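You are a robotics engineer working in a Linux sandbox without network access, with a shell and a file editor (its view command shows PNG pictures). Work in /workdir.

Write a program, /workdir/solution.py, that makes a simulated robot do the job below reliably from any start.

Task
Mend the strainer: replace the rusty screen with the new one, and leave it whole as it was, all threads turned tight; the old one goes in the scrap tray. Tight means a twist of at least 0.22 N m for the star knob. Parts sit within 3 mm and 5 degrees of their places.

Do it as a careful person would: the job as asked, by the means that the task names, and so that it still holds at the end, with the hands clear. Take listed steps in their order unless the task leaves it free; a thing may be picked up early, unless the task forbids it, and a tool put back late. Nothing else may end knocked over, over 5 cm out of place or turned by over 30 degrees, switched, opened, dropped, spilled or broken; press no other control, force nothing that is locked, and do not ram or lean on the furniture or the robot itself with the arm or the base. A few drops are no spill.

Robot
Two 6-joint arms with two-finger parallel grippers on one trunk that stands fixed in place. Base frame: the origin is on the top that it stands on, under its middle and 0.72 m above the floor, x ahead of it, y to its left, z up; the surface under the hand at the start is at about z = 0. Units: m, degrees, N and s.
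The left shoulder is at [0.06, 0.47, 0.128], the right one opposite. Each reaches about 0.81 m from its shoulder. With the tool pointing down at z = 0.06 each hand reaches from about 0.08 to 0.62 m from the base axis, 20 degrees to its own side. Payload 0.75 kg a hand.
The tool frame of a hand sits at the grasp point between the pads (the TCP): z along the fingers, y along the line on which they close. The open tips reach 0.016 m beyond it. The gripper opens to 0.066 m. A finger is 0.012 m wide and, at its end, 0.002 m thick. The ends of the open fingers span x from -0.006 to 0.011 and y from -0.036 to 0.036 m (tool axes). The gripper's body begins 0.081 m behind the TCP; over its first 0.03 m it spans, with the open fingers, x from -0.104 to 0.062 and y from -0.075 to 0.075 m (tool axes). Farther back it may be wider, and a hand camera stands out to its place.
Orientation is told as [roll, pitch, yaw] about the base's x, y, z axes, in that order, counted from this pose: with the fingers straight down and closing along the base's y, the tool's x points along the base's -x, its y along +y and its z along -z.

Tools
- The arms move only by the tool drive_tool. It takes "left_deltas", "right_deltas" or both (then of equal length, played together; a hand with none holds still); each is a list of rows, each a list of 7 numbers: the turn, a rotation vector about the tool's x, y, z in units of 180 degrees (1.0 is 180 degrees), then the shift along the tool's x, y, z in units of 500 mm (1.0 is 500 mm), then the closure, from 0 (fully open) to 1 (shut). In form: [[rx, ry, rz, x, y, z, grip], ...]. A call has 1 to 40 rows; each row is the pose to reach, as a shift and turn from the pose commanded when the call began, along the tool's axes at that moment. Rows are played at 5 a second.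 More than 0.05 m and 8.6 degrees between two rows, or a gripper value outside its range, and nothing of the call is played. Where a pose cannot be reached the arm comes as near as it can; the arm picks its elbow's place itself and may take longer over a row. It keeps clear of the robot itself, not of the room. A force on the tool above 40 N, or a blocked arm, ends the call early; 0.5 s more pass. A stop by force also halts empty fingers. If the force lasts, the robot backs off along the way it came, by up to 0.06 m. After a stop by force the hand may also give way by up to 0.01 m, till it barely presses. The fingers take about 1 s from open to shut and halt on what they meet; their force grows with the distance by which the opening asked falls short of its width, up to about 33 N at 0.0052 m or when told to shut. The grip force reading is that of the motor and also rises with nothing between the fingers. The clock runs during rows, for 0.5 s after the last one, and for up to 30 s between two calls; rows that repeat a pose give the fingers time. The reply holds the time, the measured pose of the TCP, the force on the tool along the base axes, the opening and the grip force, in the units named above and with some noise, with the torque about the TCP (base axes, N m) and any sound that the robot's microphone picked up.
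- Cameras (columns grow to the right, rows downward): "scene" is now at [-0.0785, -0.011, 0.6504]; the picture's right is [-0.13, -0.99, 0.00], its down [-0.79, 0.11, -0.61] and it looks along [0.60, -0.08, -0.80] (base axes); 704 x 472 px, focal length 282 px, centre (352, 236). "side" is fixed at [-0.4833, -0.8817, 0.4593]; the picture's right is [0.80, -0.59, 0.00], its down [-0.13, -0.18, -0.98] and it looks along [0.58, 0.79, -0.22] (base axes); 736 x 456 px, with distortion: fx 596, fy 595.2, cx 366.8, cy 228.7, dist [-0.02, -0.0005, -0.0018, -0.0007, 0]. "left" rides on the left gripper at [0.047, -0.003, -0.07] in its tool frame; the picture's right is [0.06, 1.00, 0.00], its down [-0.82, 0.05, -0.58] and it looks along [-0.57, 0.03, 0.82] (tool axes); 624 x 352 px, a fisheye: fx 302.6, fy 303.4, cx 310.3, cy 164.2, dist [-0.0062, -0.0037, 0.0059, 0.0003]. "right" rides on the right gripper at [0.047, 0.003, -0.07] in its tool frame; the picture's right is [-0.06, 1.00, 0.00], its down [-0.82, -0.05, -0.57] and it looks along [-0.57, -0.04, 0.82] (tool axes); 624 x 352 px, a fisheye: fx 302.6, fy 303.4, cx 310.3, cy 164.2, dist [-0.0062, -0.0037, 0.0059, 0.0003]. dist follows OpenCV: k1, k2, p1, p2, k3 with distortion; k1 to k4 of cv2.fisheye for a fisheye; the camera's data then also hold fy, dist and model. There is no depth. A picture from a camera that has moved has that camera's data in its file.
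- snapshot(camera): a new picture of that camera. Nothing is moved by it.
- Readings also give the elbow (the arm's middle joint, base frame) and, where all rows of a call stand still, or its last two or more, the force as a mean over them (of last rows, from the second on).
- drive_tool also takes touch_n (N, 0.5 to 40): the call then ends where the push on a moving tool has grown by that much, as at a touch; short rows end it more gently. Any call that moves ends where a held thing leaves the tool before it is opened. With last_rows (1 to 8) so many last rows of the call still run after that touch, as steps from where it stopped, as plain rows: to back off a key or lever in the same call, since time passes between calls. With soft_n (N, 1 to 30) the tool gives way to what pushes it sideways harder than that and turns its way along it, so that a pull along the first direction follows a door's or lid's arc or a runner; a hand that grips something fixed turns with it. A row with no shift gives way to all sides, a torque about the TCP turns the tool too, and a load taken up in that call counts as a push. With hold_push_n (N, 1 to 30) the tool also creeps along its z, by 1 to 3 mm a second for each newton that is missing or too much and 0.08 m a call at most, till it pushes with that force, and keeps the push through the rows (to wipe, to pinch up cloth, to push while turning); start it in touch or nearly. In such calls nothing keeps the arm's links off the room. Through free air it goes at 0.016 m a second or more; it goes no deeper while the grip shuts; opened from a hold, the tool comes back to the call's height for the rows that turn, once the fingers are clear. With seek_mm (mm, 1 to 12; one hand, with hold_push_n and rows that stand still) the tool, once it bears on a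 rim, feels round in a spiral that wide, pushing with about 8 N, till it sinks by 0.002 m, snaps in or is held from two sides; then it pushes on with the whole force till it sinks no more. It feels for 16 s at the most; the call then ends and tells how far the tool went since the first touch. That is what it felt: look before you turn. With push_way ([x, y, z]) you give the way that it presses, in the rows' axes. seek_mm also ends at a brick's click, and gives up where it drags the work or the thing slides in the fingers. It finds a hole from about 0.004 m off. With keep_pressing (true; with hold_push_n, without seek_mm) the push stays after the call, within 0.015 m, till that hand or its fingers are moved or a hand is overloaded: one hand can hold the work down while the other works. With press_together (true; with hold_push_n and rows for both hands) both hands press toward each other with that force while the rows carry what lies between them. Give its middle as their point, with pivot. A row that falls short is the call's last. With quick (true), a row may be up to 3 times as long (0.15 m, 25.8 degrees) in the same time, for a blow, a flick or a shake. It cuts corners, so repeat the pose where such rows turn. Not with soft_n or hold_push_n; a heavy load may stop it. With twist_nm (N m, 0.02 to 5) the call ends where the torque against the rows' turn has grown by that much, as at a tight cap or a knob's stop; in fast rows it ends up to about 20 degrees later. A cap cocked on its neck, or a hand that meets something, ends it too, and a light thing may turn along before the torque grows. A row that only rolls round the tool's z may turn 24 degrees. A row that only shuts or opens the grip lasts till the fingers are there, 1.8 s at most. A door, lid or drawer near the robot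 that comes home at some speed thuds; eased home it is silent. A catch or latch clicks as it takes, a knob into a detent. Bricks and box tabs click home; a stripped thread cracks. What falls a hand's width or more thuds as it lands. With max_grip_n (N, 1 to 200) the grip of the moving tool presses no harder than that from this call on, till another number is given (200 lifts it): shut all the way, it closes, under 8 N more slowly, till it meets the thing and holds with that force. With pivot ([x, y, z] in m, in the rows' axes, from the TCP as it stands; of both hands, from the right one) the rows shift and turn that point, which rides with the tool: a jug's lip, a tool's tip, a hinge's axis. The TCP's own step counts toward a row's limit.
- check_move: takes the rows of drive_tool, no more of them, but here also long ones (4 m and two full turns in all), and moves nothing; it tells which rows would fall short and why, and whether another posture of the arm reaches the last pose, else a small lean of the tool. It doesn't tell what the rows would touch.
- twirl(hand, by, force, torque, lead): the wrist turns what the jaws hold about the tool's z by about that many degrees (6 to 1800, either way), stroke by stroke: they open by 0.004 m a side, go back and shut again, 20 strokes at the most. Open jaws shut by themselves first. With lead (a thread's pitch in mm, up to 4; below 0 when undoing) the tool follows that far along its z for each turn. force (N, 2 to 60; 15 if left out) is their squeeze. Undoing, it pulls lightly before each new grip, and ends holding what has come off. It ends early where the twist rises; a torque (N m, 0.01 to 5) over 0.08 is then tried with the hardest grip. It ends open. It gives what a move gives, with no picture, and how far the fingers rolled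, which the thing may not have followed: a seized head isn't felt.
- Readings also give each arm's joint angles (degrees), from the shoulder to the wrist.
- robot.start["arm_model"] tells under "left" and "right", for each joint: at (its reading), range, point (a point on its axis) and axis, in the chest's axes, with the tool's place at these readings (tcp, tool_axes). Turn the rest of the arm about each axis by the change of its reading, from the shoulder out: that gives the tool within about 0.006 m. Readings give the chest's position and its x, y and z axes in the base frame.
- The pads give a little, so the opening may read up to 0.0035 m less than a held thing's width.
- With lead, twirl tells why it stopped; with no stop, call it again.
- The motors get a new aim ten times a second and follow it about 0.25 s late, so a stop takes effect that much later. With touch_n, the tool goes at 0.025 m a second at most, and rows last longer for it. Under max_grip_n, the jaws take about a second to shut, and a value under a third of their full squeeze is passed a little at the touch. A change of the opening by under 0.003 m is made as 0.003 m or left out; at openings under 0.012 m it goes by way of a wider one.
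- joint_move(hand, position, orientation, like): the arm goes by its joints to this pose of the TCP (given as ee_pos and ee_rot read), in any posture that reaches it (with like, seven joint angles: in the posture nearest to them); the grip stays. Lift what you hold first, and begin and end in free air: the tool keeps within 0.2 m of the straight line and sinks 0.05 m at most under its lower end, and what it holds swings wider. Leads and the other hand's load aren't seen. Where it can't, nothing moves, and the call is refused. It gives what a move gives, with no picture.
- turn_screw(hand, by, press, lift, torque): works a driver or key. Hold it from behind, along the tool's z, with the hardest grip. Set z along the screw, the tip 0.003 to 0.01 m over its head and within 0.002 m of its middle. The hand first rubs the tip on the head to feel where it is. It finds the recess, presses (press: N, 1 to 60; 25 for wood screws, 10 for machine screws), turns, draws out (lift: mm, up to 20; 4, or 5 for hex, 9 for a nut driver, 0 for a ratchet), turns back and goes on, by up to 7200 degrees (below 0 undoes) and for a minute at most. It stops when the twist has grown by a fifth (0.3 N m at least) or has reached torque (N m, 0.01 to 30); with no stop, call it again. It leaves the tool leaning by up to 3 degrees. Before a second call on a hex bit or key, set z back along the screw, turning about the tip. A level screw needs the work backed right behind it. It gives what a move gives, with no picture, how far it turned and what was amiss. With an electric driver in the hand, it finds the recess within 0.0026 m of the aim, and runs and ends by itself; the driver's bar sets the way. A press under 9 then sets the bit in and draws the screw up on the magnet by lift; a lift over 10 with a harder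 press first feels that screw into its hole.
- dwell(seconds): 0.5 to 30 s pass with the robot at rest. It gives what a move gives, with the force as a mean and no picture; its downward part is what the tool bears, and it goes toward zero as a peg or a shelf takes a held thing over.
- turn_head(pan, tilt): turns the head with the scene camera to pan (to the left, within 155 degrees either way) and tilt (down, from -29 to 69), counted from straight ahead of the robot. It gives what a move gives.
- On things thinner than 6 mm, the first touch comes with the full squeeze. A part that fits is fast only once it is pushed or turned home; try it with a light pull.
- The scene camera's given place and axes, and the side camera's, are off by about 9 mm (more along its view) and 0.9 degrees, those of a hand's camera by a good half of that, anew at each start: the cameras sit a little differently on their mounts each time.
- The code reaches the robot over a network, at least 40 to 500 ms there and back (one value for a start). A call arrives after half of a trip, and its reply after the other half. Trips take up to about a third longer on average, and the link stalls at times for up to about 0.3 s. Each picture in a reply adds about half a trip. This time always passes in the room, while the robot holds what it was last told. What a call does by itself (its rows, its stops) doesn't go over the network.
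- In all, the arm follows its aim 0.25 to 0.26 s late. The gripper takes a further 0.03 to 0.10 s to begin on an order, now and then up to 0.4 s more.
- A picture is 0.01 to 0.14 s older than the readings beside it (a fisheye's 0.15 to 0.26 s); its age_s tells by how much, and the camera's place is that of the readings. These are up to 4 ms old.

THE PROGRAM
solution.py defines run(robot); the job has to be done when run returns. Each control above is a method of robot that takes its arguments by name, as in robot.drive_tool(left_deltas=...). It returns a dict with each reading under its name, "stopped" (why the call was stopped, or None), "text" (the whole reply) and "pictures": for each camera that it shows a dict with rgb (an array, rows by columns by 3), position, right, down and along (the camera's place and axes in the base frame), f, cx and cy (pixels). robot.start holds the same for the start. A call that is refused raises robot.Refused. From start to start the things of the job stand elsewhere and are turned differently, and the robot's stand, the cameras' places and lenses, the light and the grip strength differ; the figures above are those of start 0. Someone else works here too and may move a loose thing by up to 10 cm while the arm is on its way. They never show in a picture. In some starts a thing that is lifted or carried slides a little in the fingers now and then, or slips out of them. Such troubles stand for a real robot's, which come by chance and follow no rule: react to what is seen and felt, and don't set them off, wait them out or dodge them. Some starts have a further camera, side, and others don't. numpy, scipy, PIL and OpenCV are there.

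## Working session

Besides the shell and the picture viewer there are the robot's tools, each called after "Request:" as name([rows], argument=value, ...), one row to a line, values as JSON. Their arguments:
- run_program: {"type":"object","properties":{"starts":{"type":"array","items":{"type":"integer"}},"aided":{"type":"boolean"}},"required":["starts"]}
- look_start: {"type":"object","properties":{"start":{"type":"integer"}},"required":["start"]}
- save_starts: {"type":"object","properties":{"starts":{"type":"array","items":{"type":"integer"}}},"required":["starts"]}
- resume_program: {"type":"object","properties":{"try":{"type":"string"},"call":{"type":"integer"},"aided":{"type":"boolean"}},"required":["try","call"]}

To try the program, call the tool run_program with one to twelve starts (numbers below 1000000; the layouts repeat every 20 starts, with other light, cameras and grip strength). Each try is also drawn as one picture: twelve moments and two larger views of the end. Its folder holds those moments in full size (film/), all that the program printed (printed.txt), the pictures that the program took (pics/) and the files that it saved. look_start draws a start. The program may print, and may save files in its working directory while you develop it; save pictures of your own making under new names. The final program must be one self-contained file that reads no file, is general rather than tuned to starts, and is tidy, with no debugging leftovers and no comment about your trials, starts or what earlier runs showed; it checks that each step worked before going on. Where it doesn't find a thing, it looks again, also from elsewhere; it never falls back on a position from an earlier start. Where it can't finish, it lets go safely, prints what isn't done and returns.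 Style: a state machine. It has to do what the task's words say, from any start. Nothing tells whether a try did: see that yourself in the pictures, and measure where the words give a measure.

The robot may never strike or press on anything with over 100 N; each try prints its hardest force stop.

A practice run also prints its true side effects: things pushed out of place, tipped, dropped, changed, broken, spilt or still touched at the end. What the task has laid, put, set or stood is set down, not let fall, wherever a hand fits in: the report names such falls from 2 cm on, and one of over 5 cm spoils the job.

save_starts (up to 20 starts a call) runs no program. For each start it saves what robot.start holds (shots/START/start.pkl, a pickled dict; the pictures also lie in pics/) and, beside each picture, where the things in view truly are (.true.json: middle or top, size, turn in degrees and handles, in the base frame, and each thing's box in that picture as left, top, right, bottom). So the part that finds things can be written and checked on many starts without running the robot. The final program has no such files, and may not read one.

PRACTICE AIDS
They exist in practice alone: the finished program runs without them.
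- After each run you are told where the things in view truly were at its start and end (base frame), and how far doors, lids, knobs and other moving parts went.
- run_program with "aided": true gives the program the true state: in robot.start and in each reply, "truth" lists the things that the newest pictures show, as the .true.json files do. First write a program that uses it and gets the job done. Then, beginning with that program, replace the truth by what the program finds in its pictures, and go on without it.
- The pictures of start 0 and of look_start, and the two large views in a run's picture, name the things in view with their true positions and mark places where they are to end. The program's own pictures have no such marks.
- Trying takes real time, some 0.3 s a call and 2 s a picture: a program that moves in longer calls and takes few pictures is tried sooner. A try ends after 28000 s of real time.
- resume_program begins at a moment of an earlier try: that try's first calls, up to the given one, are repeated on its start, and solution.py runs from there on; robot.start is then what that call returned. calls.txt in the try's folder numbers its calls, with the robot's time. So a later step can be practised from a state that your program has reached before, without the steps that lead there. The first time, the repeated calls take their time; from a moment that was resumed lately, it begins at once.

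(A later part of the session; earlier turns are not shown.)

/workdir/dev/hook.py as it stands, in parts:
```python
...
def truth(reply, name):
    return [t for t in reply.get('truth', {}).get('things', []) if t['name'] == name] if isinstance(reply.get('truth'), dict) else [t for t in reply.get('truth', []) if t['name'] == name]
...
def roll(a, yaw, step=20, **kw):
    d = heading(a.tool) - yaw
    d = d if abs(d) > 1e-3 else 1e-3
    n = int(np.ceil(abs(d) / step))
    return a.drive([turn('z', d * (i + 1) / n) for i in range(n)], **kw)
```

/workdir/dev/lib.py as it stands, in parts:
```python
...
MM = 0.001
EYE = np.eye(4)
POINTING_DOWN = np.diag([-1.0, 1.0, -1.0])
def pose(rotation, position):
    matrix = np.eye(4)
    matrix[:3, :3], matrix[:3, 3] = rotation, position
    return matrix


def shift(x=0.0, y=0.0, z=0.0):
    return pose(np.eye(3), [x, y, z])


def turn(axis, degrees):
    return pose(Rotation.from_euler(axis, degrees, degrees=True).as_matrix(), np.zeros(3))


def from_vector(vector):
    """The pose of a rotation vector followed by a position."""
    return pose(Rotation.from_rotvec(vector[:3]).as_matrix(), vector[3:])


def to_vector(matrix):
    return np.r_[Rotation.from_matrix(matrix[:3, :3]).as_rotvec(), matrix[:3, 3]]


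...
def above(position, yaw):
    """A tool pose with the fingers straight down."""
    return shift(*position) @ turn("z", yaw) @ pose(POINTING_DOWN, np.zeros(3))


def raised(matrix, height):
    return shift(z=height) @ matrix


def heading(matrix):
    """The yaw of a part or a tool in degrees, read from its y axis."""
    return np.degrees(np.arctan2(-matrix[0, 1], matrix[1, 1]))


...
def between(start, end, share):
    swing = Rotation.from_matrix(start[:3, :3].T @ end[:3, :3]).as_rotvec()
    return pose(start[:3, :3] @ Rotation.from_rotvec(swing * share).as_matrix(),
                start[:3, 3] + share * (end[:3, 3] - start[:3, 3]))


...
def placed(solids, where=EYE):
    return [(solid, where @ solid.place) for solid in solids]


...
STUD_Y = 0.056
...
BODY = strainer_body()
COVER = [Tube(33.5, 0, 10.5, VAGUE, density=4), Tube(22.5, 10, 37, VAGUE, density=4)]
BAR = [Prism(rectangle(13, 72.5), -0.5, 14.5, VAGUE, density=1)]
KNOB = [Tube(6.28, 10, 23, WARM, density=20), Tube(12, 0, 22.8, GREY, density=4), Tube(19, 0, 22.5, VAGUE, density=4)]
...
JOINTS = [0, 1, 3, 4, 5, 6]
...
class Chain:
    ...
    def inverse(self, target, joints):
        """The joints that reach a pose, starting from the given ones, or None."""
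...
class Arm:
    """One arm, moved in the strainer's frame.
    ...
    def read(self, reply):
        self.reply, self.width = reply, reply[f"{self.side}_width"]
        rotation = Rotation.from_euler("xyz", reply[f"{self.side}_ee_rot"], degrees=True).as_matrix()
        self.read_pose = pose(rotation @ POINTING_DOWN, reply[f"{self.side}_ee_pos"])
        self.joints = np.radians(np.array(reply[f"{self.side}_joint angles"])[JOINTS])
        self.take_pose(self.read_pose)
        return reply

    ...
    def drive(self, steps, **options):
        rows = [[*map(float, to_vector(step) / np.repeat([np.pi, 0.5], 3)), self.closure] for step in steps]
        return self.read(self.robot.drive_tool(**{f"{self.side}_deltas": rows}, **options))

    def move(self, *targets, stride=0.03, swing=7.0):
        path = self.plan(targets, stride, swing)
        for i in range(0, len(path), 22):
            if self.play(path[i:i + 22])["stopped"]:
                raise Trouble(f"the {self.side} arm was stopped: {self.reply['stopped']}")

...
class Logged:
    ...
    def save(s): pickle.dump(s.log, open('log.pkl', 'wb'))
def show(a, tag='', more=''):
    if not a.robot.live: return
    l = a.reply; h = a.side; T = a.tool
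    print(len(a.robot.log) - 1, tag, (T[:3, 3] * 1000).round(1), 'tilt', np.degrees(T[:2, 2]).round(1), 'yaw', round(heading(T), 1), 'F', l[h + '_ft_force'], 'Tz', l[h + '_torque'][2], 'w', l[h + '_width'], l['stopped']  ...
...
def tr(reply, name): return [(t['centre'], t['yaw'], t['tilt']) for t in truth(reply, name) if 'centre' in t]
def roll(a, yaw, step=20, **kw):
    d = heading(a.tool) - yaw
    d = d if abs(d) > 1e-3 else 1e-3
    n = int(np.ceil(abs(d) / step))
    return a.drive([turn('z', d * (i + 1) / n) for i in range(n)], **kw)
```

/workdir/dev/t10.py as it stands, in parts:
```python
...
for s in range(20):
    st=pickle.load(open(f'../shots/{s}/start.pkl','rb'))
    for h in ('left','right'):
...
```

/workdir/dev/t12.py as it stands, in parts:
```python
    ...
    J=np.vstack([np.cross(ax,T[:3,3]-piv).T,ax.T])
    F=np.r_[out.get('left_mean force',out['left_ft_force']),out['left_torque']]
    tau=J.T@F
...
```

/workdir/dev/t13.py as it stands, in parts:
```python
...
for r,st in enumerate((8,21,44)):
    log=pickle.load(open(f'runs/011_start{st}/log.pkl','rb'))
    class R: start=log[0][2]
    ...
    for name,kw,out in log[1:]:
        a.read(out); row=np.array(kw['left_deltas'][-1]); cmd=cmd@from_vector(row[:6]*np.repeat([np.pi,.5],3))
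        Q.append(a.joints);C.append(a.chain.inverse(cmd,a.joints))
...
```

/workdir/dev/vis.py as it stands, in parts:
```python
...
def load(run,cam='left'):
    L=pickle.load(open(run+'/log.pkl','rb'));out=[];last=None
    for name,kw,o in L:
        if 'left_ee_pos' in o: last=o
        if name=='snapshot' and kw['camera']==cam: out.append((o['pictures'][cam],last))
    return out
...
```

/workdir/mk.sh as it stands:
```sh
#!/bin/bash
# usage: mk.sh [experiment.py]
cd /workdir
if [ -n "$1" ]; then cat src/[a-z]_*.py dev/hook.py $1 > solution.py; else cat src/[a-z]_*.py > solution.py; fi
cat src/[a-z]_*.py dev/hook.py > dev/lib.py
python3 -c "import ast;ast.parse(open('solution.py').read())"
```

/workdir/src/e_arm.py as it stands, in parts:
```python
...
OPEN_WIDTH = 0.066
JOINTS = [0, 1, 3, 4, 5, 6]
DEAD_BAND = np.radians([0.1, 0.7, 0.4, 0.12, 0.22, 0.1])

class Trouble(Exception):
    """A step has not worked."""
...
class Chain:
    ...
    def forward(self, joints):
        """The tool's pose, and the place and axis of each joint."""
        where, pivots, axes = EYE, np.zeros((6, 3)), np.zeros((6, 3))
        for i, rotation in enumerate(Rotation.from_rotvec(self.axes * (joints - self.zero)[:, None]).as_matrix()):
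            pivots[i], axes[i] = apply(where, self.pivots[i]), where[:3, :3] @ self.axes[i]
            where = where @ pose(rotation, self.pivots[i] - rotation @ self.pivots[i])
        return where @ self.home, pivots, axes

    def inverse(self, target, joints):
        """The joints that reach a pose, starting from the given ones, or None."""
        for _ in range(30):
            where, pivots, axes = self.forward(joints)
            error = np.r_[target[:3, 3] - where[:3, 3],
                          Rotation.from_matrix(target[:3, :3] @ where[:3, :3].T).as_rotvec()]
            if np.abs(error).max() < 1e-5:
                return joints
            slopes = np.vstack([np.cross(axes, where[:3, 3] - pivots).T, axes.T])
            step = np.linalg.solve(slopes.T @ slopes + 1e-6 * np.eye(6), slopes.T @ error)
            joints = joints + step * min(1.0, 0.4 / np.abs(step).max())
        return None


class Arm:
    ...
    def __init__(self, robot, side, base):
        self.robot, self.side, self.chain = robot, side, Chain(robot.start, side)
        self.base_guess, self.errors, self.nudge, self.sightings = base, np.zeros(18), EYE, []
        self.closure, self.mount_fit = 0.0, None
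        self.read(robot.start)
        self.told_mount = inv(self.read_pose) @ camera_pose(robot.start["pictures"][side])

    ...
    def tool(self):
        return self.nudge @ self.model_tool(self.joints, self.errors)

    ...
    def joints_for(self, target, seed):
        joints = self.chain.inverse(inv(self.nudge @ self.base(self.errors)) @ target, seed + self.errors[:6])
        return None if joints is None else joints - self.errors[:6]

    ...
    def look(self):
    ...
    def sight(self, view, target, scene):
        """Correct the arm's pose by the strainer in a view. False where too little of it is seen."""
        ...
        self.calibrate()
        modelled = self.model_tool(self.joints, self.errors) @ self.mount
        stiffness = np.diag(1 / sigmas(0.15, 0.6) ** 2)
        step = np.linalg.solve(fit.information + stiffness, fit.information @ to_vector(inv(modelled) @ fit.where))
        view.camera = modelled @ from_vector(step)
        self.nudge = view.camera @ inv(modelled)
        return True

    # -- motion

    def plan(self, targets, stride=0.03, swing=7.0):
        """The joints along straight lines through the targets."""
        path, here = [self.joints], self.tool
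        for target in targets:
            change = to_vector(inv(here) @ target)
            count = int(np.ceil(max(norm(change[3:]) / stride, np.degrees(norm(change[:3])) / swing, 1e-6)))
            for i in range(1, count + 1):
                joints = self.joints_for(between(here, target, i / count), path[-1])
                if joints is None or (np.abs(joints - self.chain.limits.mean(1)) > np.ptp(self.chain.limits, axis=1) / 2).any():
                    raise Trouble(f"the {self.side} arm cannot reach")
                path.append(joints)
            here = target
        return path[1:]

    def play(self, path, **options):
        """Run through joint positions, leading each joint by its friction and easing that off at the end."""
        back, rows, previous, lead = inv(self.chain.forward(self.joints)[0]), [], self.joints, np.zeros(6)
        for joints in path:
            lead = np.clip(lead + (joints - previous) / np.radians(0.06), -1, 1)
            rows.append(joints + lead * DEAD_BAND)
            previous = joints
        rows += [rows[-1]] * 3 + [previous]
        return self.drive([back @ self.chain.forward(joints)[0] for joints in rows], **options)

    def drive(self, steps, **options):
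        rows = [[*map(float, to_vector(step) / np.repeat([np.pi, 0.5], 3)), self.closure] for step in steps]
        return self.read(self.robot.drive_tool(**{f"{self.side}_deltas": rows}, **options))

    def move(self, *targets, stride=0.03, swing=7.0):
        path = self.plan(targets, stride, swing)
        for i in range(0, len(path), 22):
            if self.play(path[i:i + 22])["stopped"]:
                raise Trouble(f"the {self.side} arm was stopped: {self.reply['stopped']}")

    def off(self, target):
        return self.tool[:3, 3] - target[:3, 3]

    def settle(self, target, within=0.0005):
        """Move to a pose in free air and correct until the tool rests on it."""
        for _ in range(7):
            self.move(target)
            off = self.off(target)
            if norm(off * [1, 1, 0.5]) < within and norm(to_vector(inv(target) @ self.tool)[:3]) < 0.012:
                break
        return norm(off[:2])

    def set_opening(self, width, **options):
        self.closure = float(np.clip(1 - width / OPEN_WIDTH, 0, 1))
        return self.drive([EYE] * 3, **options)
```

View /workdir/view/h.png

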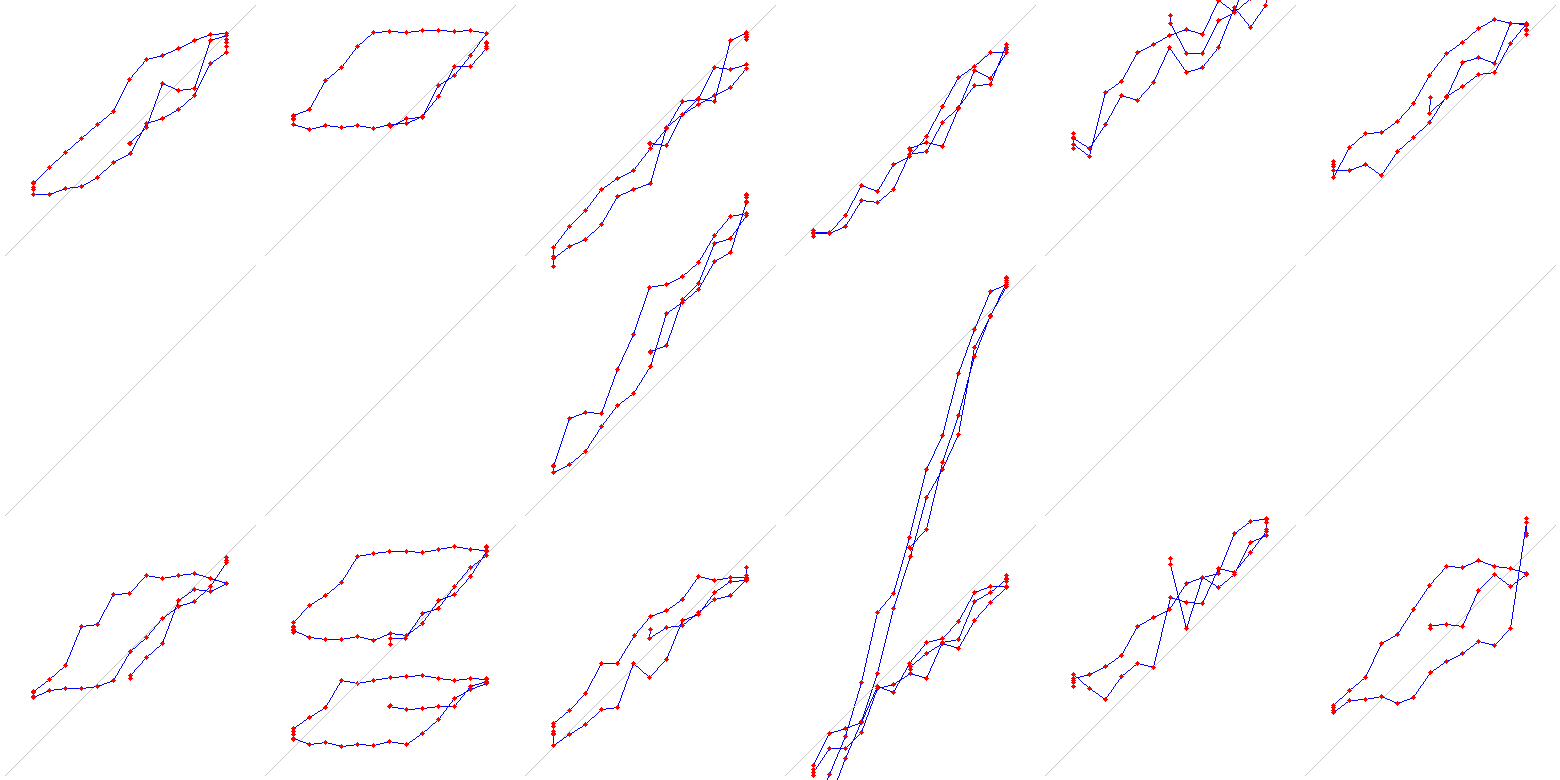

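```bash
cd /workdir && cat > dev/t14.py <<'EOF'
import sys; sys.path.insert(0,'dev')
from lib import *
st=8
log=pickle.load(open(f'runs/011_start{st}/log.pkl','rb'))
class R: start=log[0][2]
a=Arm(R,'left',EYE); cmd=pose(POINTING_DOWN,a.read_pose[:3,3])
for name,kw,out in log[1:]:
    q0=a.joints
    a.read(out); row=np.array(kw['left_deltas'][-1]); cmd=cmd@from_vector(row[:6]*np.repeat([np.pi,.5],3))
    c=a.chain.inverse(cmd,a.joints)
    print(out['clock'],np.degrees(a.joints-q0),np.degrees(c-a.joints),np.array(out['left_joint angles'])[JOINTS],out['left_ft_force'])
print([ (s,pickle.load(open(f'shots/{s}/start.pkl','rb'))['left_ee_rot']) for s in range(8)])
EOF
python3 dev/t14.py
```

```text
5.5 [ 23.54  21.95 -17.    -0.25  -4.49 -66.19] [ 0.07 -0.09  0.2   0.22 -1.19 -0.2 ] [ 73.4  27.9  55.5  -0.2  97.7 -16.4] [-3.4, 13.3, -3.8]
6.5 [-0.   -0.01 -0.    0.03 -0.08 -0.1 ] [ 0.07 -0.08  0.21  0.19 -1.11 -0.11] [ 73.4  27.9  55.5  -0.2  97.7 -16.5] [-2.8, 11.6, -4.7]
7.7 [ 0.09  0.16 -0.03  0.06 -0.32  0.09] [ 0.07  0.09  0.49  0.3  -0.63 -0.1 ] [ 73.4  28.   55.4  -0.2  97.4 -16.4] [-0.2, 3.4, 0.1]
8.7 [ 0.23  0.03  0.48 -0.04  0.    0.22] [-0.07  0.4   0.26  0.5  -0.46 -0.22] [ 73.6  28.   56.   -0.2  97.3 -16.2] [1.6, -2.2, 4.0]
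9.8 [-0.03  0.65  0.16  0.4   0.34  0.03] [ 0.04  0.08  0.35  0.27 -0.64 -0.15] [ 73.6  28.6  56.2   0.2  97.6 -16.2] [-2.9, 9.0, -3.1]
10.9 [ 0.01  0.22  0.13  0.4   0.08 -0.03] [ 0.12  0.2   0.47  0.04 -0.55 -0.02] [ 73.7  28.9  56.2   0.6  97.8 -16.2] [-0.3, 3.0, 1.2]
12.0 [ 0.25  0.41  0.12 -0.08  0.16  0.25] [-0.05  0.12  0.59  0.3  -0.54 -0.17] [ 73.9  29.3  56.4   0.5  98.  -16. ] [-0.5, 2.4, 0.6]
13.1 [ 0.03  0.46  0.3   0.27  0.46 -0.01] [ 0.01 -0.01  0.54  0.19 -0.83 -0.06] [ 73.9  29.8  56.7   0.8  98.3 -16. ] [-1.4, 6.6, -1.3]
14.1 [ 0.01 -0.01  0.06  0.   -0.05  0.01] [-0.   -0.    0.48  0.19 -0.79 -0.07] [ 73.9  29.8  56.7   0.8  98.3 -16. ] [-2.5, 5.9, -0.8]
15.2 [-0.    0.06 -0.07 -0.    0.02 -0.  ] [-0.08 -0.39  0.31  0.02 -0.97 -0.16] [ 73.9  29.8  56.7   0.8  98.3 -16. ] [-1.7, 6.9, -3.0]
16.3 [-0.04 -0.02  0.04 -0.15 -0.58  0.03] [-0.13 -0.71  0.02  0.01 -0.56 -0.29] [ 73.9  29.8  56.7   0.6  97.8 -16. ] [0.4, -3.0, 1.3]
17.4 [-0.04  0.03 -0.5  -0.11  0.13 -0.06] [-0.18 -1.07  0.28 -0.05 -0.86 -0.33] [ 73.8  29.8  56.2   0.6  97.9 -16.1] [-2.9, 7.7, -5.7]
18.5 [-0.04 -0.01 -0.02 -0.31 -0.37 -0.09] [-0.22 -1.39  0.05  0.09 -0.66 -0.35] [ 73.8  29.8  56.2   0.2  97.5 -16.1] [2.1, -7.8, 0.5]
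19.6 [-0.02 -0.03 -0.42 -0.31  0.06 -0.07] [-0.28 -1.7   0.22  0.23 -0.88 -0.38] [ 73.8  29.8  55.8  -0.1  97.6 -16.2] [-1.1, 2.3, -4.7]
20.6 [-0.1   0.01 -0.32 -0.21 -0.07 -0.14] [-0.26 -2.04  0.29  0.28 -0.98 -0.34] [ 73.7  29.8  55.5  -0.3  97.5 -16.3] [-0.8, 0.9, -5.3]
21.7 [-0.16 -0.01 -0.34 -0.09 -0.09 -0.18] [-0.18 -2.36  0.38  0.2  -1.06 -0.26] [ 73.5  29.7  55.3  -0.3  97.4 -16.5] [0.5, -3.4, -2.4]
22.8 [-0.07 -0.29 -0.12 -0.28 -0.09 -0.11] [-0.19 -2.41  0.25  0.31 -1.14 -0.25] [ 73.4  29.5  55.   -0.7  97.3 -16.6] [0.3, -0.9, -3.7]
23.9 [-0.07 -0.45 -0.17  0.06 -0.3  -0.07] [-0.2  -2.29  0.17  0.08 -1.   -0.29] [ 73.4  29.   54.9  -0.6  97.  -16.6] [1.2, -7.5, -1.3]
25.0 [-0.07 -0.27 -0.34 -0.31 -0.11 -0.01] [-0.22 -2.35  0.26  0.22 -1.06 -0.38] [ 73.3  28.8  54.5  -0.9  96.9 -16.6] [1.4, -5.0, -1.7]
26.1 [-0.08 -0.6  -0.25 -0.18 -0.67 -0.09] [-0.22 -2.09  0.26  0.23 -0.56 -0.39] [ 73.2  28.1  54.3  -1.   96.2 -16.8] [3.8, -14.0, 3.3]
27.2 [-0.08 -0.11 -0.33 -0.01  0.12 -0.18] [-0.22 -2.31  0.34  0.07 -0.85 -0.3 ] [ 73.1  28.1  53.9  -1.1  96.4 -16.9] [-0.6, -0.3, -5.3]
28.2 [-0.02 -0.06  0.01  0.03 -0.04  0.08] [-0.2  -2.25  0.33  0.04 -0.81 -0.39] [ 73.1  28.1  53.8  -1.1  96.4 -16.9] [0.1, -0.9, -4.4]
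29.3 [-0.01  0.03 -0.14  0.    0.11 -0.01] [-0.19 -2.28  0.47  0.04 -0.92 -0.37] [ 73.1  28.   53.8  -1.1  96.4 -16.9] [0.3, -0.3, -3.6]
30.4 [ 0.04 -0.   -0.16 -0.07  0.04  0.03] [-0.23 -2.27  0.64  0.11 -0.97 -0.4 ] [ 73.1  28.   53.7  -1.1  96.4 -16.9] [0.0, -1.8, -3.8]
31.4 [-0.02 -0.06  0.01  0.03 -0.04 -0.02] [-0.2  -2.21  0.62  0.08 -0.92 -0.39] [ 73.1  28.   53.7  -1.1  96.5 -16.9] [1.2, -2.7, -3.5]
32.5 [-0.04 -0.1   0.11  0.   -0.01 -0.04] [-0.16 -2.11  0.51  0.08 -0.91 -0.35] [ 73.1  27.9  53.6  -1.1  96.5 -16.9] [1.5, -2.7, -1.8]
33.6 [ 0.   -0.09  0.2   0.   -0.1   0.  ] [-0.08 -1.68  0.57  0.25 -0.65 -0.25] [ 73.1  27.9  53.7  -1.1  96.5 -16.9] [4.8, -14.3, 4.4]
34.7 [0.03 0.09 0.11 0.08 0.24 0.03] [-0.03 -1.44  0.71  0.34 -0.72 -0.18] [ 73.1  27.9  54.   -1.   96.5 -16.9] [3.4, -9.9, 4.3]
35.7 [ 0.01 -0.04  0.24  0.27  0.3  -0.06] [ 0.04 -1.06  0.72  0.23 -0.86 -0.02] [ 73.1  27.9  54.2  -0.7  97.  -16.9] [-0.6, -0.1, -1.7]
36.8 [ 0.05  0.04  0.43 -0.02 -0.06  0.15] [ 0.08 -0.77  0.54  0.42 -0.64 -0.06] [ 73.2  27.8  54.7  -0.7  96.8 -16.8] [2.3, -7.2, 5.0]
37.9 [ 0.08 -0.06  0.11  0.13  0.19  0.09] [ 0.08 -0.37  0.68  0.45 -0.66 -0.06] [ 73.2  27.8  54.8  -0.6  97.  -16.7] [1.1, -1.8, 1.7]
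39.0 [0.04 0.07 0.1  0.37 0.36 0.09] [ 0.12 -0.11  0.83  0.25 -0.86 -0.04] [ 73.3  27.9  54.9  -0.3  97.4 -16.6] [1.1, 1.5, 1.0]
40.0 [ 0.16  0.02  0.88  0.02 -0.26  0.16] [ 0.05  0.2   0.21  0.39 -0.43 -0.11] [ 73.5  27.9  55.8  -0.3  97.1 -16.4] [1.3, -3.0, 4.5]
41.1 [0.03 0.15 0.2  0.3  0.05 0.07] [ 0.11  0.39  0.25  0.26 -0.31 -0.07] [ 73.5  28.   56.1   0.1  97.1 -16.4] [0.8, -0.1, 3.4]
42.2 [0.05 0.41 0.25 0.16 0.21 0.07] [ 0.14  0.31  0.25  0.26 -0.36 -0.05] [ 73.5  28.5  56.2   0.2  97.4 -16.3] [-0.8, 1.7, 1.7]
43.3 [ 0.07  0.64 -0.05  0.23  0.42  0.01] [ 0.16  0.    0.55  0.2  -0.61  0.04] [ 73.6  29.   56.3   0.4  97.8 -16.2] [0.4, 0.4, 1.9]
44.4 [ 0.17 -0.01  0.94  0.01 -0.21  0.18] [ 0.07  0.34 -0.14  0.36 -0.23 -0.04] [ 73.8  29.   57.2   0.4  97.6 -16.1] [0.5, 1.3, 0.9]
45.5 [0.06 0.38 0.14 0.42 0.23 0.13] [ 0.1   0.3  -0.02  0.11 -0.3  -0.06] [ 73.8  29.5  57.2   0.9  97.9 -16. ] [-2.0, 5.0, -1.4]
46.5 [ 0.03  0.05 -0.03 -0.03  0.08 -0.07] [ 0.06  0.25  0.01  0.14 -0.38  0.  ] [ 73.9  29.5  57.2   0.9  98.  -16. ] [-1.0, 6.1, 0.1]
47.6 [ 0.02  0.08 -0.08 -0.03  0.1   0.02] [ 0.04  0.18  0.09  0.17 -0.48 -0.02] [ 73.9  29.6  57.2   0.9  98.  -16. ] [-1.9, 4.8, 0.0]
48.7 [ 0.01 -0.01  0.03  0.   -0.03  0.01] [ 0.03  0.19  0.06  0.17 -0.46 -0.03] [ 73.9  29.6  57.2   0.9  98.  -16. ] [-0.7, 5.3, 0.1]
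49.8 [ 0.02 -0.01  0.02  0.   -0.01  0.02] [ 0.01  0.2   0.03  0.16 -0.45 -0.05] [ 73.9  29.6  57.2   0.9  98.  -16. ] [-1.7, 5.5, -0.1]
[(0, [0.5, 0.4, 0.0]), (1, [0.5, 0.2, 0.0]), (2, [0.2, 0.4, 0.0]), (3, [0.3, 0.3, -0.1]), (4, [0.0, 0.5, 0.0]), (5, [0.4, 0.4, -0.1]), (6, [0.4, 0.4, -0.1]), (7, [0.1, 0.5, 0.0])]
```

```bash
cd /workdir && python3 - <<'EOF'
import pickle
l=pickle.load(open('runs/011_start21/log.pkl','rb'))
for e in l[:3]: print(e[2]['left_ee_pos'],e[2]['left_ee_rot'],e[2]['left_joint angles'],e[2].get('stopped'), [x for x in e[2]['text'].split('\n') if not x.startswith(('left','right','chest','head'))][:6])
EOF
cat > dev/e11.py <<'EOF'
def run(robot):
    robot = Logged(robot)
    try:
        a = Arm(robot, 'left', EYE)
        T = above((0.2, 0.05, 0.2), -90)
        a.move(T); a.move(T); a.move(raised(T, 0.03)); a.move(T)
        def trial(tag, rows, n=12):
            P = []
            for i in range(n):
                a.drive(rows); P.append(np.r_[a.read_pose[:3, 3] * 1000, np.degrees(a.joints)])
            P = np.array(P)[2:]
            print(tag, 'sd', np.diff(P, axis=0).std(0) / 1.41, 'drift', P[-1, :3] - P[0, :3])
        z = lambda *v: [shift(z=-x * MM) for x in v]
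        trial('zero', z(0, 0))
        trial('.02', z(0.02, 0))
        trial('.3', z(0.3, 0))
        trial('1', z(1, 0))
        trial('3', z(3, 3, 0))
        trial('8 fast', z(8, 8, 0))
        trial('8 slow', z(8, 8, 7, 6, 5, 4, 3, 2, 1, 0))
        trial('8 ease', z(8, 8, 4, 2, 1, .5, .25, 0))
        trial('8 hold', z(8, 8, 0, 0, 0, 0, 0, 0))
        trial('20', z(20, 20, 15, 10, 5, 0))
    finally:
        robot.save()
EOF
./mk.sh dev/e11.py
```

```text
[0.2642, 0.1196, 0.3024] [0.5, 0.2, 0.0] [59.7, 12.4, 0.0, 59.4, 0.0, 108.8, 59.6] None ['clock: 0.0']
[0.2562, 0.0527, 0.2515] [1.3, -1.6, -52.1] [65.5, 21.2, 0.0, 56.4, -1.7, 101.2, 13.1] stopped in row 19 (left hand): the arm was blocked (hand on the other arm); the commanded pose is now the measured one ['clock: 4.5', 'stops so far: 1', 'stopped in row 19 (left hand): the arm was blocked (hand on the other arm); the commanded pose is now the measured one']
[0.2563, 0.0528, 0.2515] [1.3, -1.6, -52.1] [65.5, 21.1, 0.0, 56.4, -1.7, 101.2, 13.1] None ['clock: 5.8', 'stops so far: 1']
```

Request:
run_program(starts=[8], aided=true)

```text
start 8: the program ran to its end; ended at 202 s after 124 calls; force stops 0; side effects: none; picture: runs/012_start8/film.png
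truly, at the start (base frame, m): new screen middle [0.232, 0.284, 0.034], turned 98.0 degrees; strainer cover middle [0.2, 0.0, 0.075], turned -90.0 degrees; clamp bar middle [0.2, 0.0, 0.1], turned -90.0 degrees; star knob middle [0.2, 0.056, 0.118], turned -90.0 degrees; star knob middle [0.2, -0.056, 0.118], turned -90.0 degrees; scrap tray top [0.29, -0.225, 0.004], turned -90.0 degrees; scrap tray middle [0.29, -0.225, 0.015], turned -90.0 degrees; leaflet middle [0.494, 0.037, 0.133], turned -93.0 degrees; burner cap middle [0.16, -0.36, 0.009], turned -102.0 degrees
truly, at the end (base frame, m): new screen middle [0.232, 0.284, 0.034], turned 98.0 degrees; strainer cover middle [0.2, 0.0, 0.075], turned -90.0 degrees; clamp bar middle [0.2, 0.0, 0.1], turned -90.0 degrees; star knob middle [0.2, 0.056, 0.118], turned -90.0 degrees; star knob middle [0.2, -0.056, 0.118], turned -90.0 degrees; scrap tray top [0.29, -0.225, 0.004], turned -90.0 degrees; scrap tray middle [0.29, -0.225, 0.015], turned -90.0 degrees; leaflet middle [0.494, 0.037, 0.133], turned -93.0 degrees; burner cap middle [0.16, -0.36, 0.009], turned -102.0 degrees
zero sd [0.03 0.09 0.04 0.   0.02 0.04 0.01 0.03 0.02] drift [0.2 0.2 1. ]
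.02 sd [0.05 0.11 0.05 0.01 0.02 0.04 0.01 0.03 0.01] drift [0.1 0.3 1. ]
.3 sd [0.02 0.05 0.06 0.   0.01 0.02 0.01 0.02 0.  ] drift [-0.1  0.   0.1]
1 sd [0.   0.   0.04 0.   0.02 0.03 0.01 0.03 0.  ] drift [0.  0.  0.4]
3 sd [0.1  0.27 0.13 0.01 0.02 0.03 0.02 0.07 0.01] drift [-0.2 -0.5  0.9]
8 fast sd [0.06 0.21 0.53 0.01 0.02 0.09 0.03 0.06 0.01] drift [ 0.  -0.2  1.5]
8 slow sd [0.06 0.15 0.76 0.01 0.04 0.1  0.03 0.07 0.01] drift [ 0.2 -0.3  1.3]
8 ease sd [0.13 0.21 0.76 0.02 0.02 0.12 0.01 0.08 0.03] drift [-0.4  0.5 -2.3]
8 hold sd [0.1  0.26 0.65 0.02 0.02 0.14 0.03 0.09 0.02] drift [ 0.3 -0.5  0.5]
20 sd [0.15 0.32 0.69 0.01 0.03 0.13 0.02 0.07 0.01] drift [-0.1 -0.1  0.4]
```

```bash
cd /workdir
python3 - <<'EOF'
s=open('src/e_arm.py').read()
i=s.index('    # -- motion')
s=s[:i]+'''    # -- motion

    def plan(self, targets, stride=0.03, swing=7.0):
        """The joints along straight lines through the targets."""
        path, here = [self.joints], self.tool
        for target in targets:
            change = to_vector(inv(here) @ target)
            count = int(np.ceil(max(norm(change[3:]) / stride, np.degrees(norm(change[:3])) / swing, 1e-6)))
            for i in range(1, count + 1):
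                joints = self.joints_for(between(here, target, i / count), path[-1])
                if joints is None or not self.chain.allows(joints):
                    raise Trouble(f"the {self.side} arm cannot reach")
                path.append(joints)
            here = target
        return path[1:]

    def drive(self, poses, **options):
        """Command these poses in turn, given as the readings tell them."""
        rows, previous = [], self.command
        for wanted in poses:
            change = to_vector(inv(previous) @ wanted)
            rolls = norm(np.delete(change, 2)) < 1e-6
            count = int(max(norm(change[3:]) / 0.045, np.degrees(norm(change[:3])) / (23 if rolls else 8.3))) + 1
            rows += [between(previous, wanted, i / count) for i in range(1, count + 1)]
            previous = wanted
        for first in range(0, len(rows), 40):
            deltas = [[*map(float, to_vector(inv(self.command) @ row) / np.repeat([np.pi, 0.5], 3)), self.closure]
                      for row in rows[first:first + 40]]
            self.read(self.robot.drive_tool(**{f"{self.side}_deltas": deltas}, **options))
            if self.reply["stopped"]:
                self.command = self.read_pose
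                return False
            self.command = rows[first:first + 40][-1]
        return True

    @property
    def commanded(self):
        return self.chain.inverse(self.command, self.joints)

    def play(self, path, **options):
        return self.drive([self.chain.forward(joints)[0] for joints in path], **options)

    def follow(self, path, **options):
        """Run through joint positions, leading each joint by its friction."""
        rows, previous = [], self.joints
        lead = np.clip((self.commanded - self.joints - self.sag) / DEAD_BAND, -1, 1)
        for joints in path:
            lead = np.clip(lead + (joints - previous) / np.radians(0.06), -1, 1)
            rows.append(joints + self.sag + lead * DEAD_BAND)
            previous = joints
        return self.play(rows + rows[-1:], **options)

    def move(self, *targets, stride=0.03, swing=7.0):
        """Move through free air, and learn how far each joint hangs off its command."""
        path = self.plan(targets, stride, swing)
        if not self.follow(path):
            raise Trouble(f"the {self.side} arm was stopped: {self.reply['stopped']}")
        self.sag += 0.5 * np.clip(path[-1] - self.joints, -DEAD_BAND - 0.005, DEAD_BAND + 0.005)

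    def off(self, target, point=EYE):
        """How far a point that rides with the tool is from where the target pose has it."""
        return (self.tool @ point - target @ point)[:3, 3]

    def settle(self, target, within, point=EYE, tries=12):
        """Come to rest on a pose in free air. Every joint backs off and arrives from the same side each time."""
        goal = self.joints_for(target, self.joints)
        way = np.where(self.joints_for(raised(target, -MM), goal) - goal < -2e-4, -1.0, 1.0)
        aim, back = goal + self.sag + way * DEAD_BAND, way * (2 * DEAD_BAND + RUN_UP)
        for attempt in range(tries):
            if not self.play([aim - share * back for share in (1, 1, 0.3, 0.15, 0.05, 0, 0)]):
                raise Trouble(f"the {self.side} arm was stopped: {self.reply['stopped']}")
            off = self.off(target, point)
            if norm(off[:2]) < within * (1 + attempt / tries) and abs(off[2]) < 2 * MM:
                break
            aim = aim + (goal - self.joints) * (0.9 if attempt < 2 else 0.5)
        self.sag = aim - goal - way * DEAD_BAND
        return attempt

    def nudge_by(self, steps, **options):
        """Shift and turn the command along the tool's own axes."""
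        return self.drive([self.command @ step for step in steps], **options)

    def set_opening(self, width, **options):
        self.closure = float(np.clip(1 - width / OPEN_WIDTH, 0, 1))
        return self.nudge_by([EYE] * 3, **options)
'''
s=s.replace("DEAD_BAND = np.radians([0.1, 0.7, 0.4, 0.12, 0.22, 0.1])","DEAD_BAND = np.radians([0.14, 1.1, 0.3, 0.08, 0.2, 0.15])\nRUN_UP = np.radians([0.2, 0.6, 0.6, 0.3, 0.5, 0.3])")
s=s.replace("""        self.told_mount =""","""        self.command, self.sag = self.read_pose, np.zeros(6)
        self.told_mount =""")
s=s.replace("""    def inverse(self""","""    def allows(self, joints):
        return ((joints > self.limits[:, 0] + 0.03) & (joints < self.limits[:, 1] - 0.03)).all()

    def inverse(self""")
open('src/e_arm.py','w').write(s)
s=open('dev/hook.py').read()
s=s.replace("a.drive([turn('z', d * (i + 1) / n)","a.nudge_by([turn('z', d * (i + 1) / n)")
open('dev/hook.py','w').write(s)
EOF
cat > dev/e12.py <<'EOF'
def run(robot):
    robot = Logged(robot)
    try:
        b = Arm(robot, 'right', EYE); b.move(above((0.25, -0.3, 0.3), 0))
        a = Arm(robot, 'left', EYE)
        c = truth(robot.start, 'strainer cover')[0]['centre']
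        a.move(above((c[0], c[1], 0.25), -90))
        res = {0: [], 1: []}; N = []; M = []
        for k in range(12):
            T = above((c[0], c[1] + 0.056 * (-1) ** (k // 2), 0.165), -90)
            a.move(raised(T, 0.03)); M.append(a.off(raised(T, 0.03)) * 1000)
            N.append(a.settle(T, 0.00025, shift(z=0.02)))
            p0 = a.off(T, shift(z=0.02)); q = a.commanded; g = a.joints_for(T, a.joints)
            if k % 2: d = a.joints_for(raised(T, -0.007), g) - g
            else: d = np.array([0, 0.007 / norm(a.read_pose[:2, 3] - a.chain.pivots[0, :2]), 0, 0, 0, 0])
            a.play([q + d * (i + 1) / 7 for i in range(7)])
            res[k % 2].append(np.r_[p0, a.off(T, shift(z=0.02)) - p0] * 1000)
        print(N, 'move err', np.abs(M).mean(0), np.degrees(a.sag)); print(np.c_[res[0], res[1]].round(1))
    except Trouble as e: print(e)
    finally:
        robot.save()
EOF
./mk.sh dev/e12.py
```

```text
(no output)
```

Request:
run_program(starts=[8,44], aided=true)

```text
start 8: the program ran to its end; ended at 44 s after 21 calls; force stops 0; side effects: none; picture: runs/013_start8/film.png
truly, at the start (base frame, m): new screen middle [0.232, 0.284, 0.034], turned 98.0 degrees; strainer cover middle [0.2, 0.0, 0.075], turned -90.0 degrees; clamp bar middle [0.2, 0.0, 0.1], turned -90.0 degrees; star knob middle [0.2, 0.056, 0.118], turned -90.0 degrees; star knob middle [0.2, -0.056, 0.118], turned -90.0 degrees; scrap tray top [0.29, -0.225, 0.004], turned -90.0 degrees; scrap tray middle [0.29, -0.225, 0.015], turned -90.0 degrees; leaflet middle [0.494, 0.037, 0.133], turned -93.0 degrees; burner cap middle [0.16, -0.36, 0.009], turned -102.0 degrees
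truly, at the end (base frame, m): new screen middle [0.232, 0.284, 0.034], turned 98.0 degrees; strainer cover middle [0.2, 0.0, 0.075], turned -90.0 degrees; clamp bar middle [0.2, 0.0, 0.1], turned -90.0 degrees; star knob middle [0.2, 0.056, 0.118], turned -90.0 degrees; star knob middle [0.2, -0.056, 0.118], turned -90.0 degrees; scrap tray top [0.29, -0.225, 0.004], turned -90.0 degrees; leaflet middle [0.494, 0.037, 0.133], turned -93.0 degrees; scrap tray middle [0.29, -0.225, 0.015], turned -90.0 degrees; burner cap middle [0.16, -0.36, 0.009], turned -102.0 degrees
the left arm cannot reach

start 44: the program ran to its end; ended at 173 s after 81 calls; force stops 0; side effects: none; picture: runs/013_start44/film.png
truly, at the start (base frame, m): new screen middle [0.176, 0.016, 0.034], turned -131.0 degrees; strainer cover middle [0.1, 0.1, 0.075], turned -90.0 degrees; clamp bar middle [0.1, 0.1, 0.1], turned -90.0 degrees; star knob middle [0.1, 0.156, 0.118], turned -90.0 degrees; star knob middle [0.1, 0.044, 0.118], turned -90.0 degrees; scrap tray top [0.19, -0.125, 0.004], turned -90.0 degrees; leaflet middle [0.381, 0.197, 0.133], turned -94.0 degrees; burner cap middle [0.06, -0.26, 0.009], turned -102.0 degrees
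truly, at the end (base frame, m): new screen middle [0.176, 0.016, 0.034], turned -131.0 degrees; strainer cover middle [0.1, 0.1, 0.075], turned -90.0 degrees; clamp bar middle [0.1, 0.1, 0.1], turned -90.0 degrees; star knob middle [0.1, 0.156, 0.118], turned -90.0 degrees; star knob middle [0.1, 0.044, 0.118], turned -90.0 degrees; scrap tray top [0.19, -0.125, 0.004], turned -90.0 degrees; scrap tray middle [0.19, -0.125, 0.015], turned -90.0 degrees; leaflet middle [0.381, 0.197, 0.133], turned -94.0 degrees; burner cap middle [0.06, -0.26, 0.009], turned -102.0 degrees
[8, 2, 1, 3, 6, 1, 3, 1, 0, 3, 11, 4] move err [0.6  1.08 2.34] [-0.21 -0.75 -0.37  0.68  0.16 -0.38]
[[ 0.2 -0.1  0.3 -1.2 -0.2 -7.2 -0.  -0.2  0.2  0.1  0.3 -6.7]
 [ 0.3  0.   0.   0.   0.1 -7.2 -0.2 -0.1 -0.3 -0.1 -0.6 -6.2]
 [-0.   0.1 -0.2 -0.7 -0.1 -8.7 -0.1 -0.  -1.3  0.2 -0.2 -6. ]
 [-0.1  0.2 -0.8 -0.2 -0.  -6.1  0.1  0.2  1.  -0.2  0.1 -6.7]
 [ 0.2  0.1 -0.4 -0.4 -0.2 -7.   0.2  0.1  0.4 -0.6 -0.4 -6. ]
 [ 0.2  0.5 -0.3 -0.2 -0.1 -7.3 -0.1  0.  -0.   0.  -0.6 -6.5]]
```

```bash
cd /workdir
python3 - <<'EOF'
s=open('src/e_arm.py').read()
s=s.replace("""            if not self.play([aim - share * back for share in (1, 1, 0.3, 0.15, 0.05, 0, 0)]):
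""","""            if not self.play([aim - share * back for share in (1, 1, 0.3, 0.15, 0.05, 0, 0)] + [aim - ease]):
""")
s=s.replace("""        for attempt in range(tries):""","""        ease = way * DEAD_BAND * [1, 0, 0, 1, 0, 1]
        for attempt in range(tries):""")
open('src/e_arm.py','w').write(s)
EOF
cat > dev/x1.py <<'EOF'
def turn_off(a, y, yaws):
    z = 0.127
    a.set_opening(0.048)
    a.move(above((0, y, 0.155), yaws[0])); a.settle(above((0, y, 0.15), yaws[0]), 0.001)
    a.move(above((0, y, z), yaws[0]), stride=0.006)
    for i in range(30):
        T = above((0, y, z), yaws[0])
        for k in range(3):
            if norm(a.off(T) * [1, 1, 0.5]) > 0.0012: a.move(T)
        a.set_opening(0, max_grip_n=200)
        z0 = a.tool[2, 3]
        roll(a, yaws[1])
        a.nudge_by([shift(z=-0.006), shift(z=-0.012)])
        if a.tool[2, 3] - z0 > 0.003: break
        a.nudge_by([shift(z=0.012)])
        a.set_opening(0.048)
        roll(a, yaws[0])
        z += 0.00125 / 2
    show(a, f'off after {i + 1}')
    a.move(raised(a.tool, 0.025), stride=0.005)
def put(a, p, yaw, high):
    a.move(above((*a.tool[:2, 3], high), heading(a.tool)), above((*p[:2], high), yaw), above((*p[:2], p[2] + 0.012), yaw))
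    a.move(above((*p[:2], p[2] - 0.003), yaw), stride=0.003); show(a, 'put')
    a.set_opening(0.066); a.move(above((*p[:2], high), yaw))
def start(robot):
    c = truth(robot.start, 'strainer cover')[0]['centre']
    a, b = (Arm(robot, s, shift(-c[0] + 0.005, -c[1] - 0.005)) for s in ('left', 'right'))
    knobs = [k for y in (-STUD_Y, STUD_Y) for k in placed(KNOB, shift(0, y, 0.107))]
    rest = placed(COVER, shift(z=0.056)) + placed(BAR, shift(z=0.093))
    park = {a: above((0.22 - c[0], 0.3 - c[1], 0.3), 0), b: above((0.22 - c[0], -0.3 - c[1], 0.3), 0)}
    a.move(park[a])
    for p, yaw in (((-0.03, 0.0, 0.22), 0), ((0.03, 0, 0.19), 150), ((0, -0.08, 0.2), 90), ((0, -0.056, 0.16), 90)):
        b.move(above(p, yaw)); v = b.look(); ok = b.sight(v, placed(BODY) + knobs, rest); show(b, ok)
    turn_off(b, -STUD_Y, (-90, 90))
    put(b, (-0.06, -0.16, 0.020), 90, 0.16)
    b.move(park[b]); knobs = knobs[3:]
    for p, yaw in (((-0.03, 0.0, 0.22), 0), ((0.03, 0, 0.19), -150), ((0, 0.08, 0.2), -90), ((0, 0.056, 0.16), -90)):
        a.move(above(p, yaw)); v = a.look(); ok = a.sight(v, placed(BODY) + knobs, rest); show(a, ok)
    turn_off(a, STUD_Y, (-90, 90))
    put(a, (-0.08, 0.24, 0.020), 0, 0.16)
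    return a, b, park
EOF
cat dev/x1.py > dev/e13.py; cat >> dev/e13.py <<'EOF'
def run(robot):
    robot = Logged(robot)
    try:
        a, b, park = start(robot)
        show(a, 'MARK')
        for p, yaw in (((0, 0.056, 0.15), -90), ((0.0, 0.056, 0.14), 0), ((0, 0, 0.16), -90)):
            a.move(above(p, yaw)); a.look()
        a.set_opening(0.045); a.settle(above((0, 0, 0.13), -90), 0.0005); a.move(above((0, 0, 0.112), -90), stride=0.004); show(a, 'at bar')
        a.set_opening(0, max_grip_n=200); show(a, 'grip'); a.look()
        a.move(above((0, 0, 0.12), -90), stride=0.003); show(a, 'lift', tr(a.reply, 'clamp bar'))
        for d in (shift(y=0.006), shift(y=-0.012), shift(y=0.006), shift(x=0.01), shift(x=-0.02), shift(x=0.01), turn('z', 4), turn('z', -8), turn('z', 4)):
            a.nudge_by([between(EYE, d, s) for s in (.25, .5, .75, 1)]); show(a, 'wiggle')
        a.move(above((0, 0, 0.15), -90), stride=0.003); show(a, 'lift', tr(a.reply, 'clamp bar')); a.look()
        a.move(above((0, 0, 0.19), -90)); a.look()
        put(a, (0.11, 0.1, 0.019), -90, 0.16); a.look()
        for p, yaw in (((0, 0.03, 0.16), -90), ((0.0, 0.0, 0.15), 0), ((0, 0, 0.14), -45)):
            a.move(above(p, yaw)); a.look()
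        show(a, 'MARK')
        a.settle(above((0, 0, 0.13), -60), 0.0005); a.move(above((0, 0, 0.09), -60), stride=0.004); show(a, 'at cover')
        a.set_opening(0, max_grip_n=200); show(a, 'grip'); a.look()
        a.move(above((0, 0, 0.095), -60), stride=0.003); show(a, 'lift', tr(a.reply, 'strainer cover'))
        a.move(above((0, 0, 0.17), -60), stride=0.004); show(a, 'lift', tr(a.reply, 'strainer cover')); a.look()
        put(a, (-0.09, 0.13, 0.034), -60, 0.17); a.look()
        for p, yaw in (((0, 0.03, 0.16), -90), ((0.0, 0.0, 0.15), 0), ((0, 0, 0.13), -45)):
            a.move(above(p, yaw)); a.look()
        show(a, 'MARK'); print(a.reply['truth'])
    except Trouble as e: print(e)
    finally:
        robot.save()
EOF
./mk.sh dev/e13.py
```

```text
(no output)
```

Request:
run_program(starts=[8], aided=true)

```text
start 8: the program ran to its end; ended at 460 s after 264 calls; force stops 0; side effects: none; picture: runs/014_start8/film.png
truly, at the start (base frame, m): new screen middle [0.232, 0.284, 0.034], turned 98.0 degrees; strainer cover middle [0.2, 0.0, 0.075], turned -90.0 degrees; clamp bar middle [0.2, 0.0, 0.1], turned -90.0 degrees; star knob middle [0.2, 0.056, 0.118], turned -90.0 degrees; star knob middle [0.2, -0.056, 0.118], turned -90.0 degrees; scrap tray top [0.29, -0.225, 0.004], turned -90.0 degrees; scrap tray middle [0.29, -0.225, 0.015], turned -90.0 degrees; leaflet middle [0.494, 0.037, 0.133], turned -93.0 degrees; burner cap middle [0.16, -0.36, 0.009], turned -102.0 degrees
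truly, at the end (base frame, m): new screen middle [0.232, 0.284, 0.034], turned 98.0 degrees; strainer cover middle [0.112, 0.129, 0.019], turned -91.0 degrees; clamp bar middle [0.311, 0.098, 0.007], turned -91.0 degrees; star knob middle [0.122, 0.238, 0.012], turned 0.0 degrees; star knob middle [0.141, -0.158, 0.012], turned 88.0 degrees; rusty screen middle [0.2, 0.0, 0.05], turned -90.0 degrees; scrap tray top [0.29, -0.225, 0.004], turned -90.0 degrees; scrap tray middle [0.29, -0.225, 0.015], turned -90.0 degrees; leaflet middle [0.494, 0.037, 0.133], turned -93.0 degrees; burner cap middle [0.16, -0.36, 0.009], turned -102.0 degrees
iggle [  0.1  -0.6 123.1] tilt [ 0.1 -0.1] yaw -88.3 F [5.6, -13.2, 2.5] Tz -0.55 w 0.0246   
231 wiggle [  0.   -0.6 122.9] tilt [ 0.1 -0.2] yaw -89.7 F [2.8, -6.6, -2.5] Tz -0.01 w 0.0246   
232 lift [ -0.2   0.8 146.7] tilt [-0.1  0.7] yaw -89.7 F [-0.3, 1.5, -8.1] Tz -0.01 w 0.0246   [([0.2, 0.001, 0.133], -90.0, 1)]
237 put [110.6  98.5  20.3] tilt [ 0.2 -0.5] yaw -90.1 F [2.5, -3.9, 12.6] Tz 0.0 w 0.0246   
246 MARK [  0.7  -1.3 140.4] tilt [ 0.1 -0.1] yaw -45.1 F [3.8, -13.6, 1.6] Tz 0.03 w 0.0658   
248 at cover [ 2.1  0.8 90.8] tilt [ 0.3 -0.3] yaw -60.0 F [-0.8, -1.3, 4.0] Tz -0.01 w 0.0658   
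249 grip [ 1.3  1.4 89.1] tilt [ 0.1 -0.1] yaw -60.1 F [-2.3, 3.3, 5.1] Tz 0.04 w 0.046   
251 lift [-1.3  1.4 93.5] tilt [-0.   0.5] yaw -60.0 F [-3.5, 11.7, -5.5] Tz 0.01 w 0.046   [([0.199, 0.001, 0.079], -91.0, 0)]
252 lift [  0.3  -0.4 161.3] tilt [-0.4  1.1] yaw -60.2 F [0.0, -0.9, -8.6] Tz 0.03 w 0.046   [([0.2, -0.001, 0.147], -91.0, 0)]
255 put [-88.1 129.6  33.4] tilt [ 0.1 -0.3] yaw -59.8 F [-1.2, -1.1, 7.3] Tz 0.02 w 0.0458   
264 MARK [  0.6  -1.9 129.6] tilt [ 0.  -0.1] yaw -45.2 F [-1.5, 3.0, 1.2] Tz -0.01 w 0.066   
[{'name': 'new screen', 'centre': [0.232, 0.284, 0.034], 'size': [0.035, 0.035, 0.067], 'yaw': 98.0, 'tilt': 0, 'foot_top_z': [0.0, 0.067]}, {'name': 'strainer cover', 'centre': [0.112, 0.129, 0.019], 'size': [0.064, 0.064, 0.037], 'yaw': -91.0, 'tilt': 0, 'foot_top_z': [0.0, 0.037]}, {'name': 'clamp bar', 'centre': [0.311, 0.098, 0.007], 'size': [0.144, 0.025, 0.014], 'yaw': -91.0, 'tilt': 0, 'foot_top_z': [0.0, 0.014]}, {'name': 'star knob', 'centre': [0.122, 0.238, 0.012], 'size': [0.037, 0.032, 0.023], 'yaw': 0.0, 'tilt': 0, 'foot_top_z': [0.0, 0.023]}, {'name': 'star knob', 'centre': [0.141, -0.158, 0.012], 'size': [0.037, 0.032, 0.023], 'yaw': 88.0, 'tilt': 0, 'foot_top_z': [0.0, 0.023]}, {'name': 'rusty screen', 'centre': [0.2, 0.0, 0.05], 'size': [0.035, 0.035, 0.067], 'yaw': -90.0, 'tilt': 0, 'foot_top_z': [0.016, 0.083]}, {'name': 'scrap tray', 'top': [0.29, -0.225, 0.004], 'size': [0.144, 0.124], 'yaw': -90.0}, {'name': 'scrap tray', 'centre': [0.29, -0.225, 0.015], 'size': [0.15, 0.13, 0.03], 'yaw': -90.0, 'tilt': 0, 'foot_top_z': [0.0, 0.03]}, {'name': 'leaflet', 'centre': [0.494, 0.037, 0.133], 'size': [0.42, 0.193, 0.265], 'yaw': -93.0, 'tilt': 0, 'foot_top_z': [0.0, 0.265]}, {'name': 'burner cap', 'centre': [0.16, -0.36, 0.009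], 'size': [0.058, 0.058, 0.017], 'yaw': -102.0, 'tilt': 0, 'foot_top_z': [0.0, 0.017]}]
```

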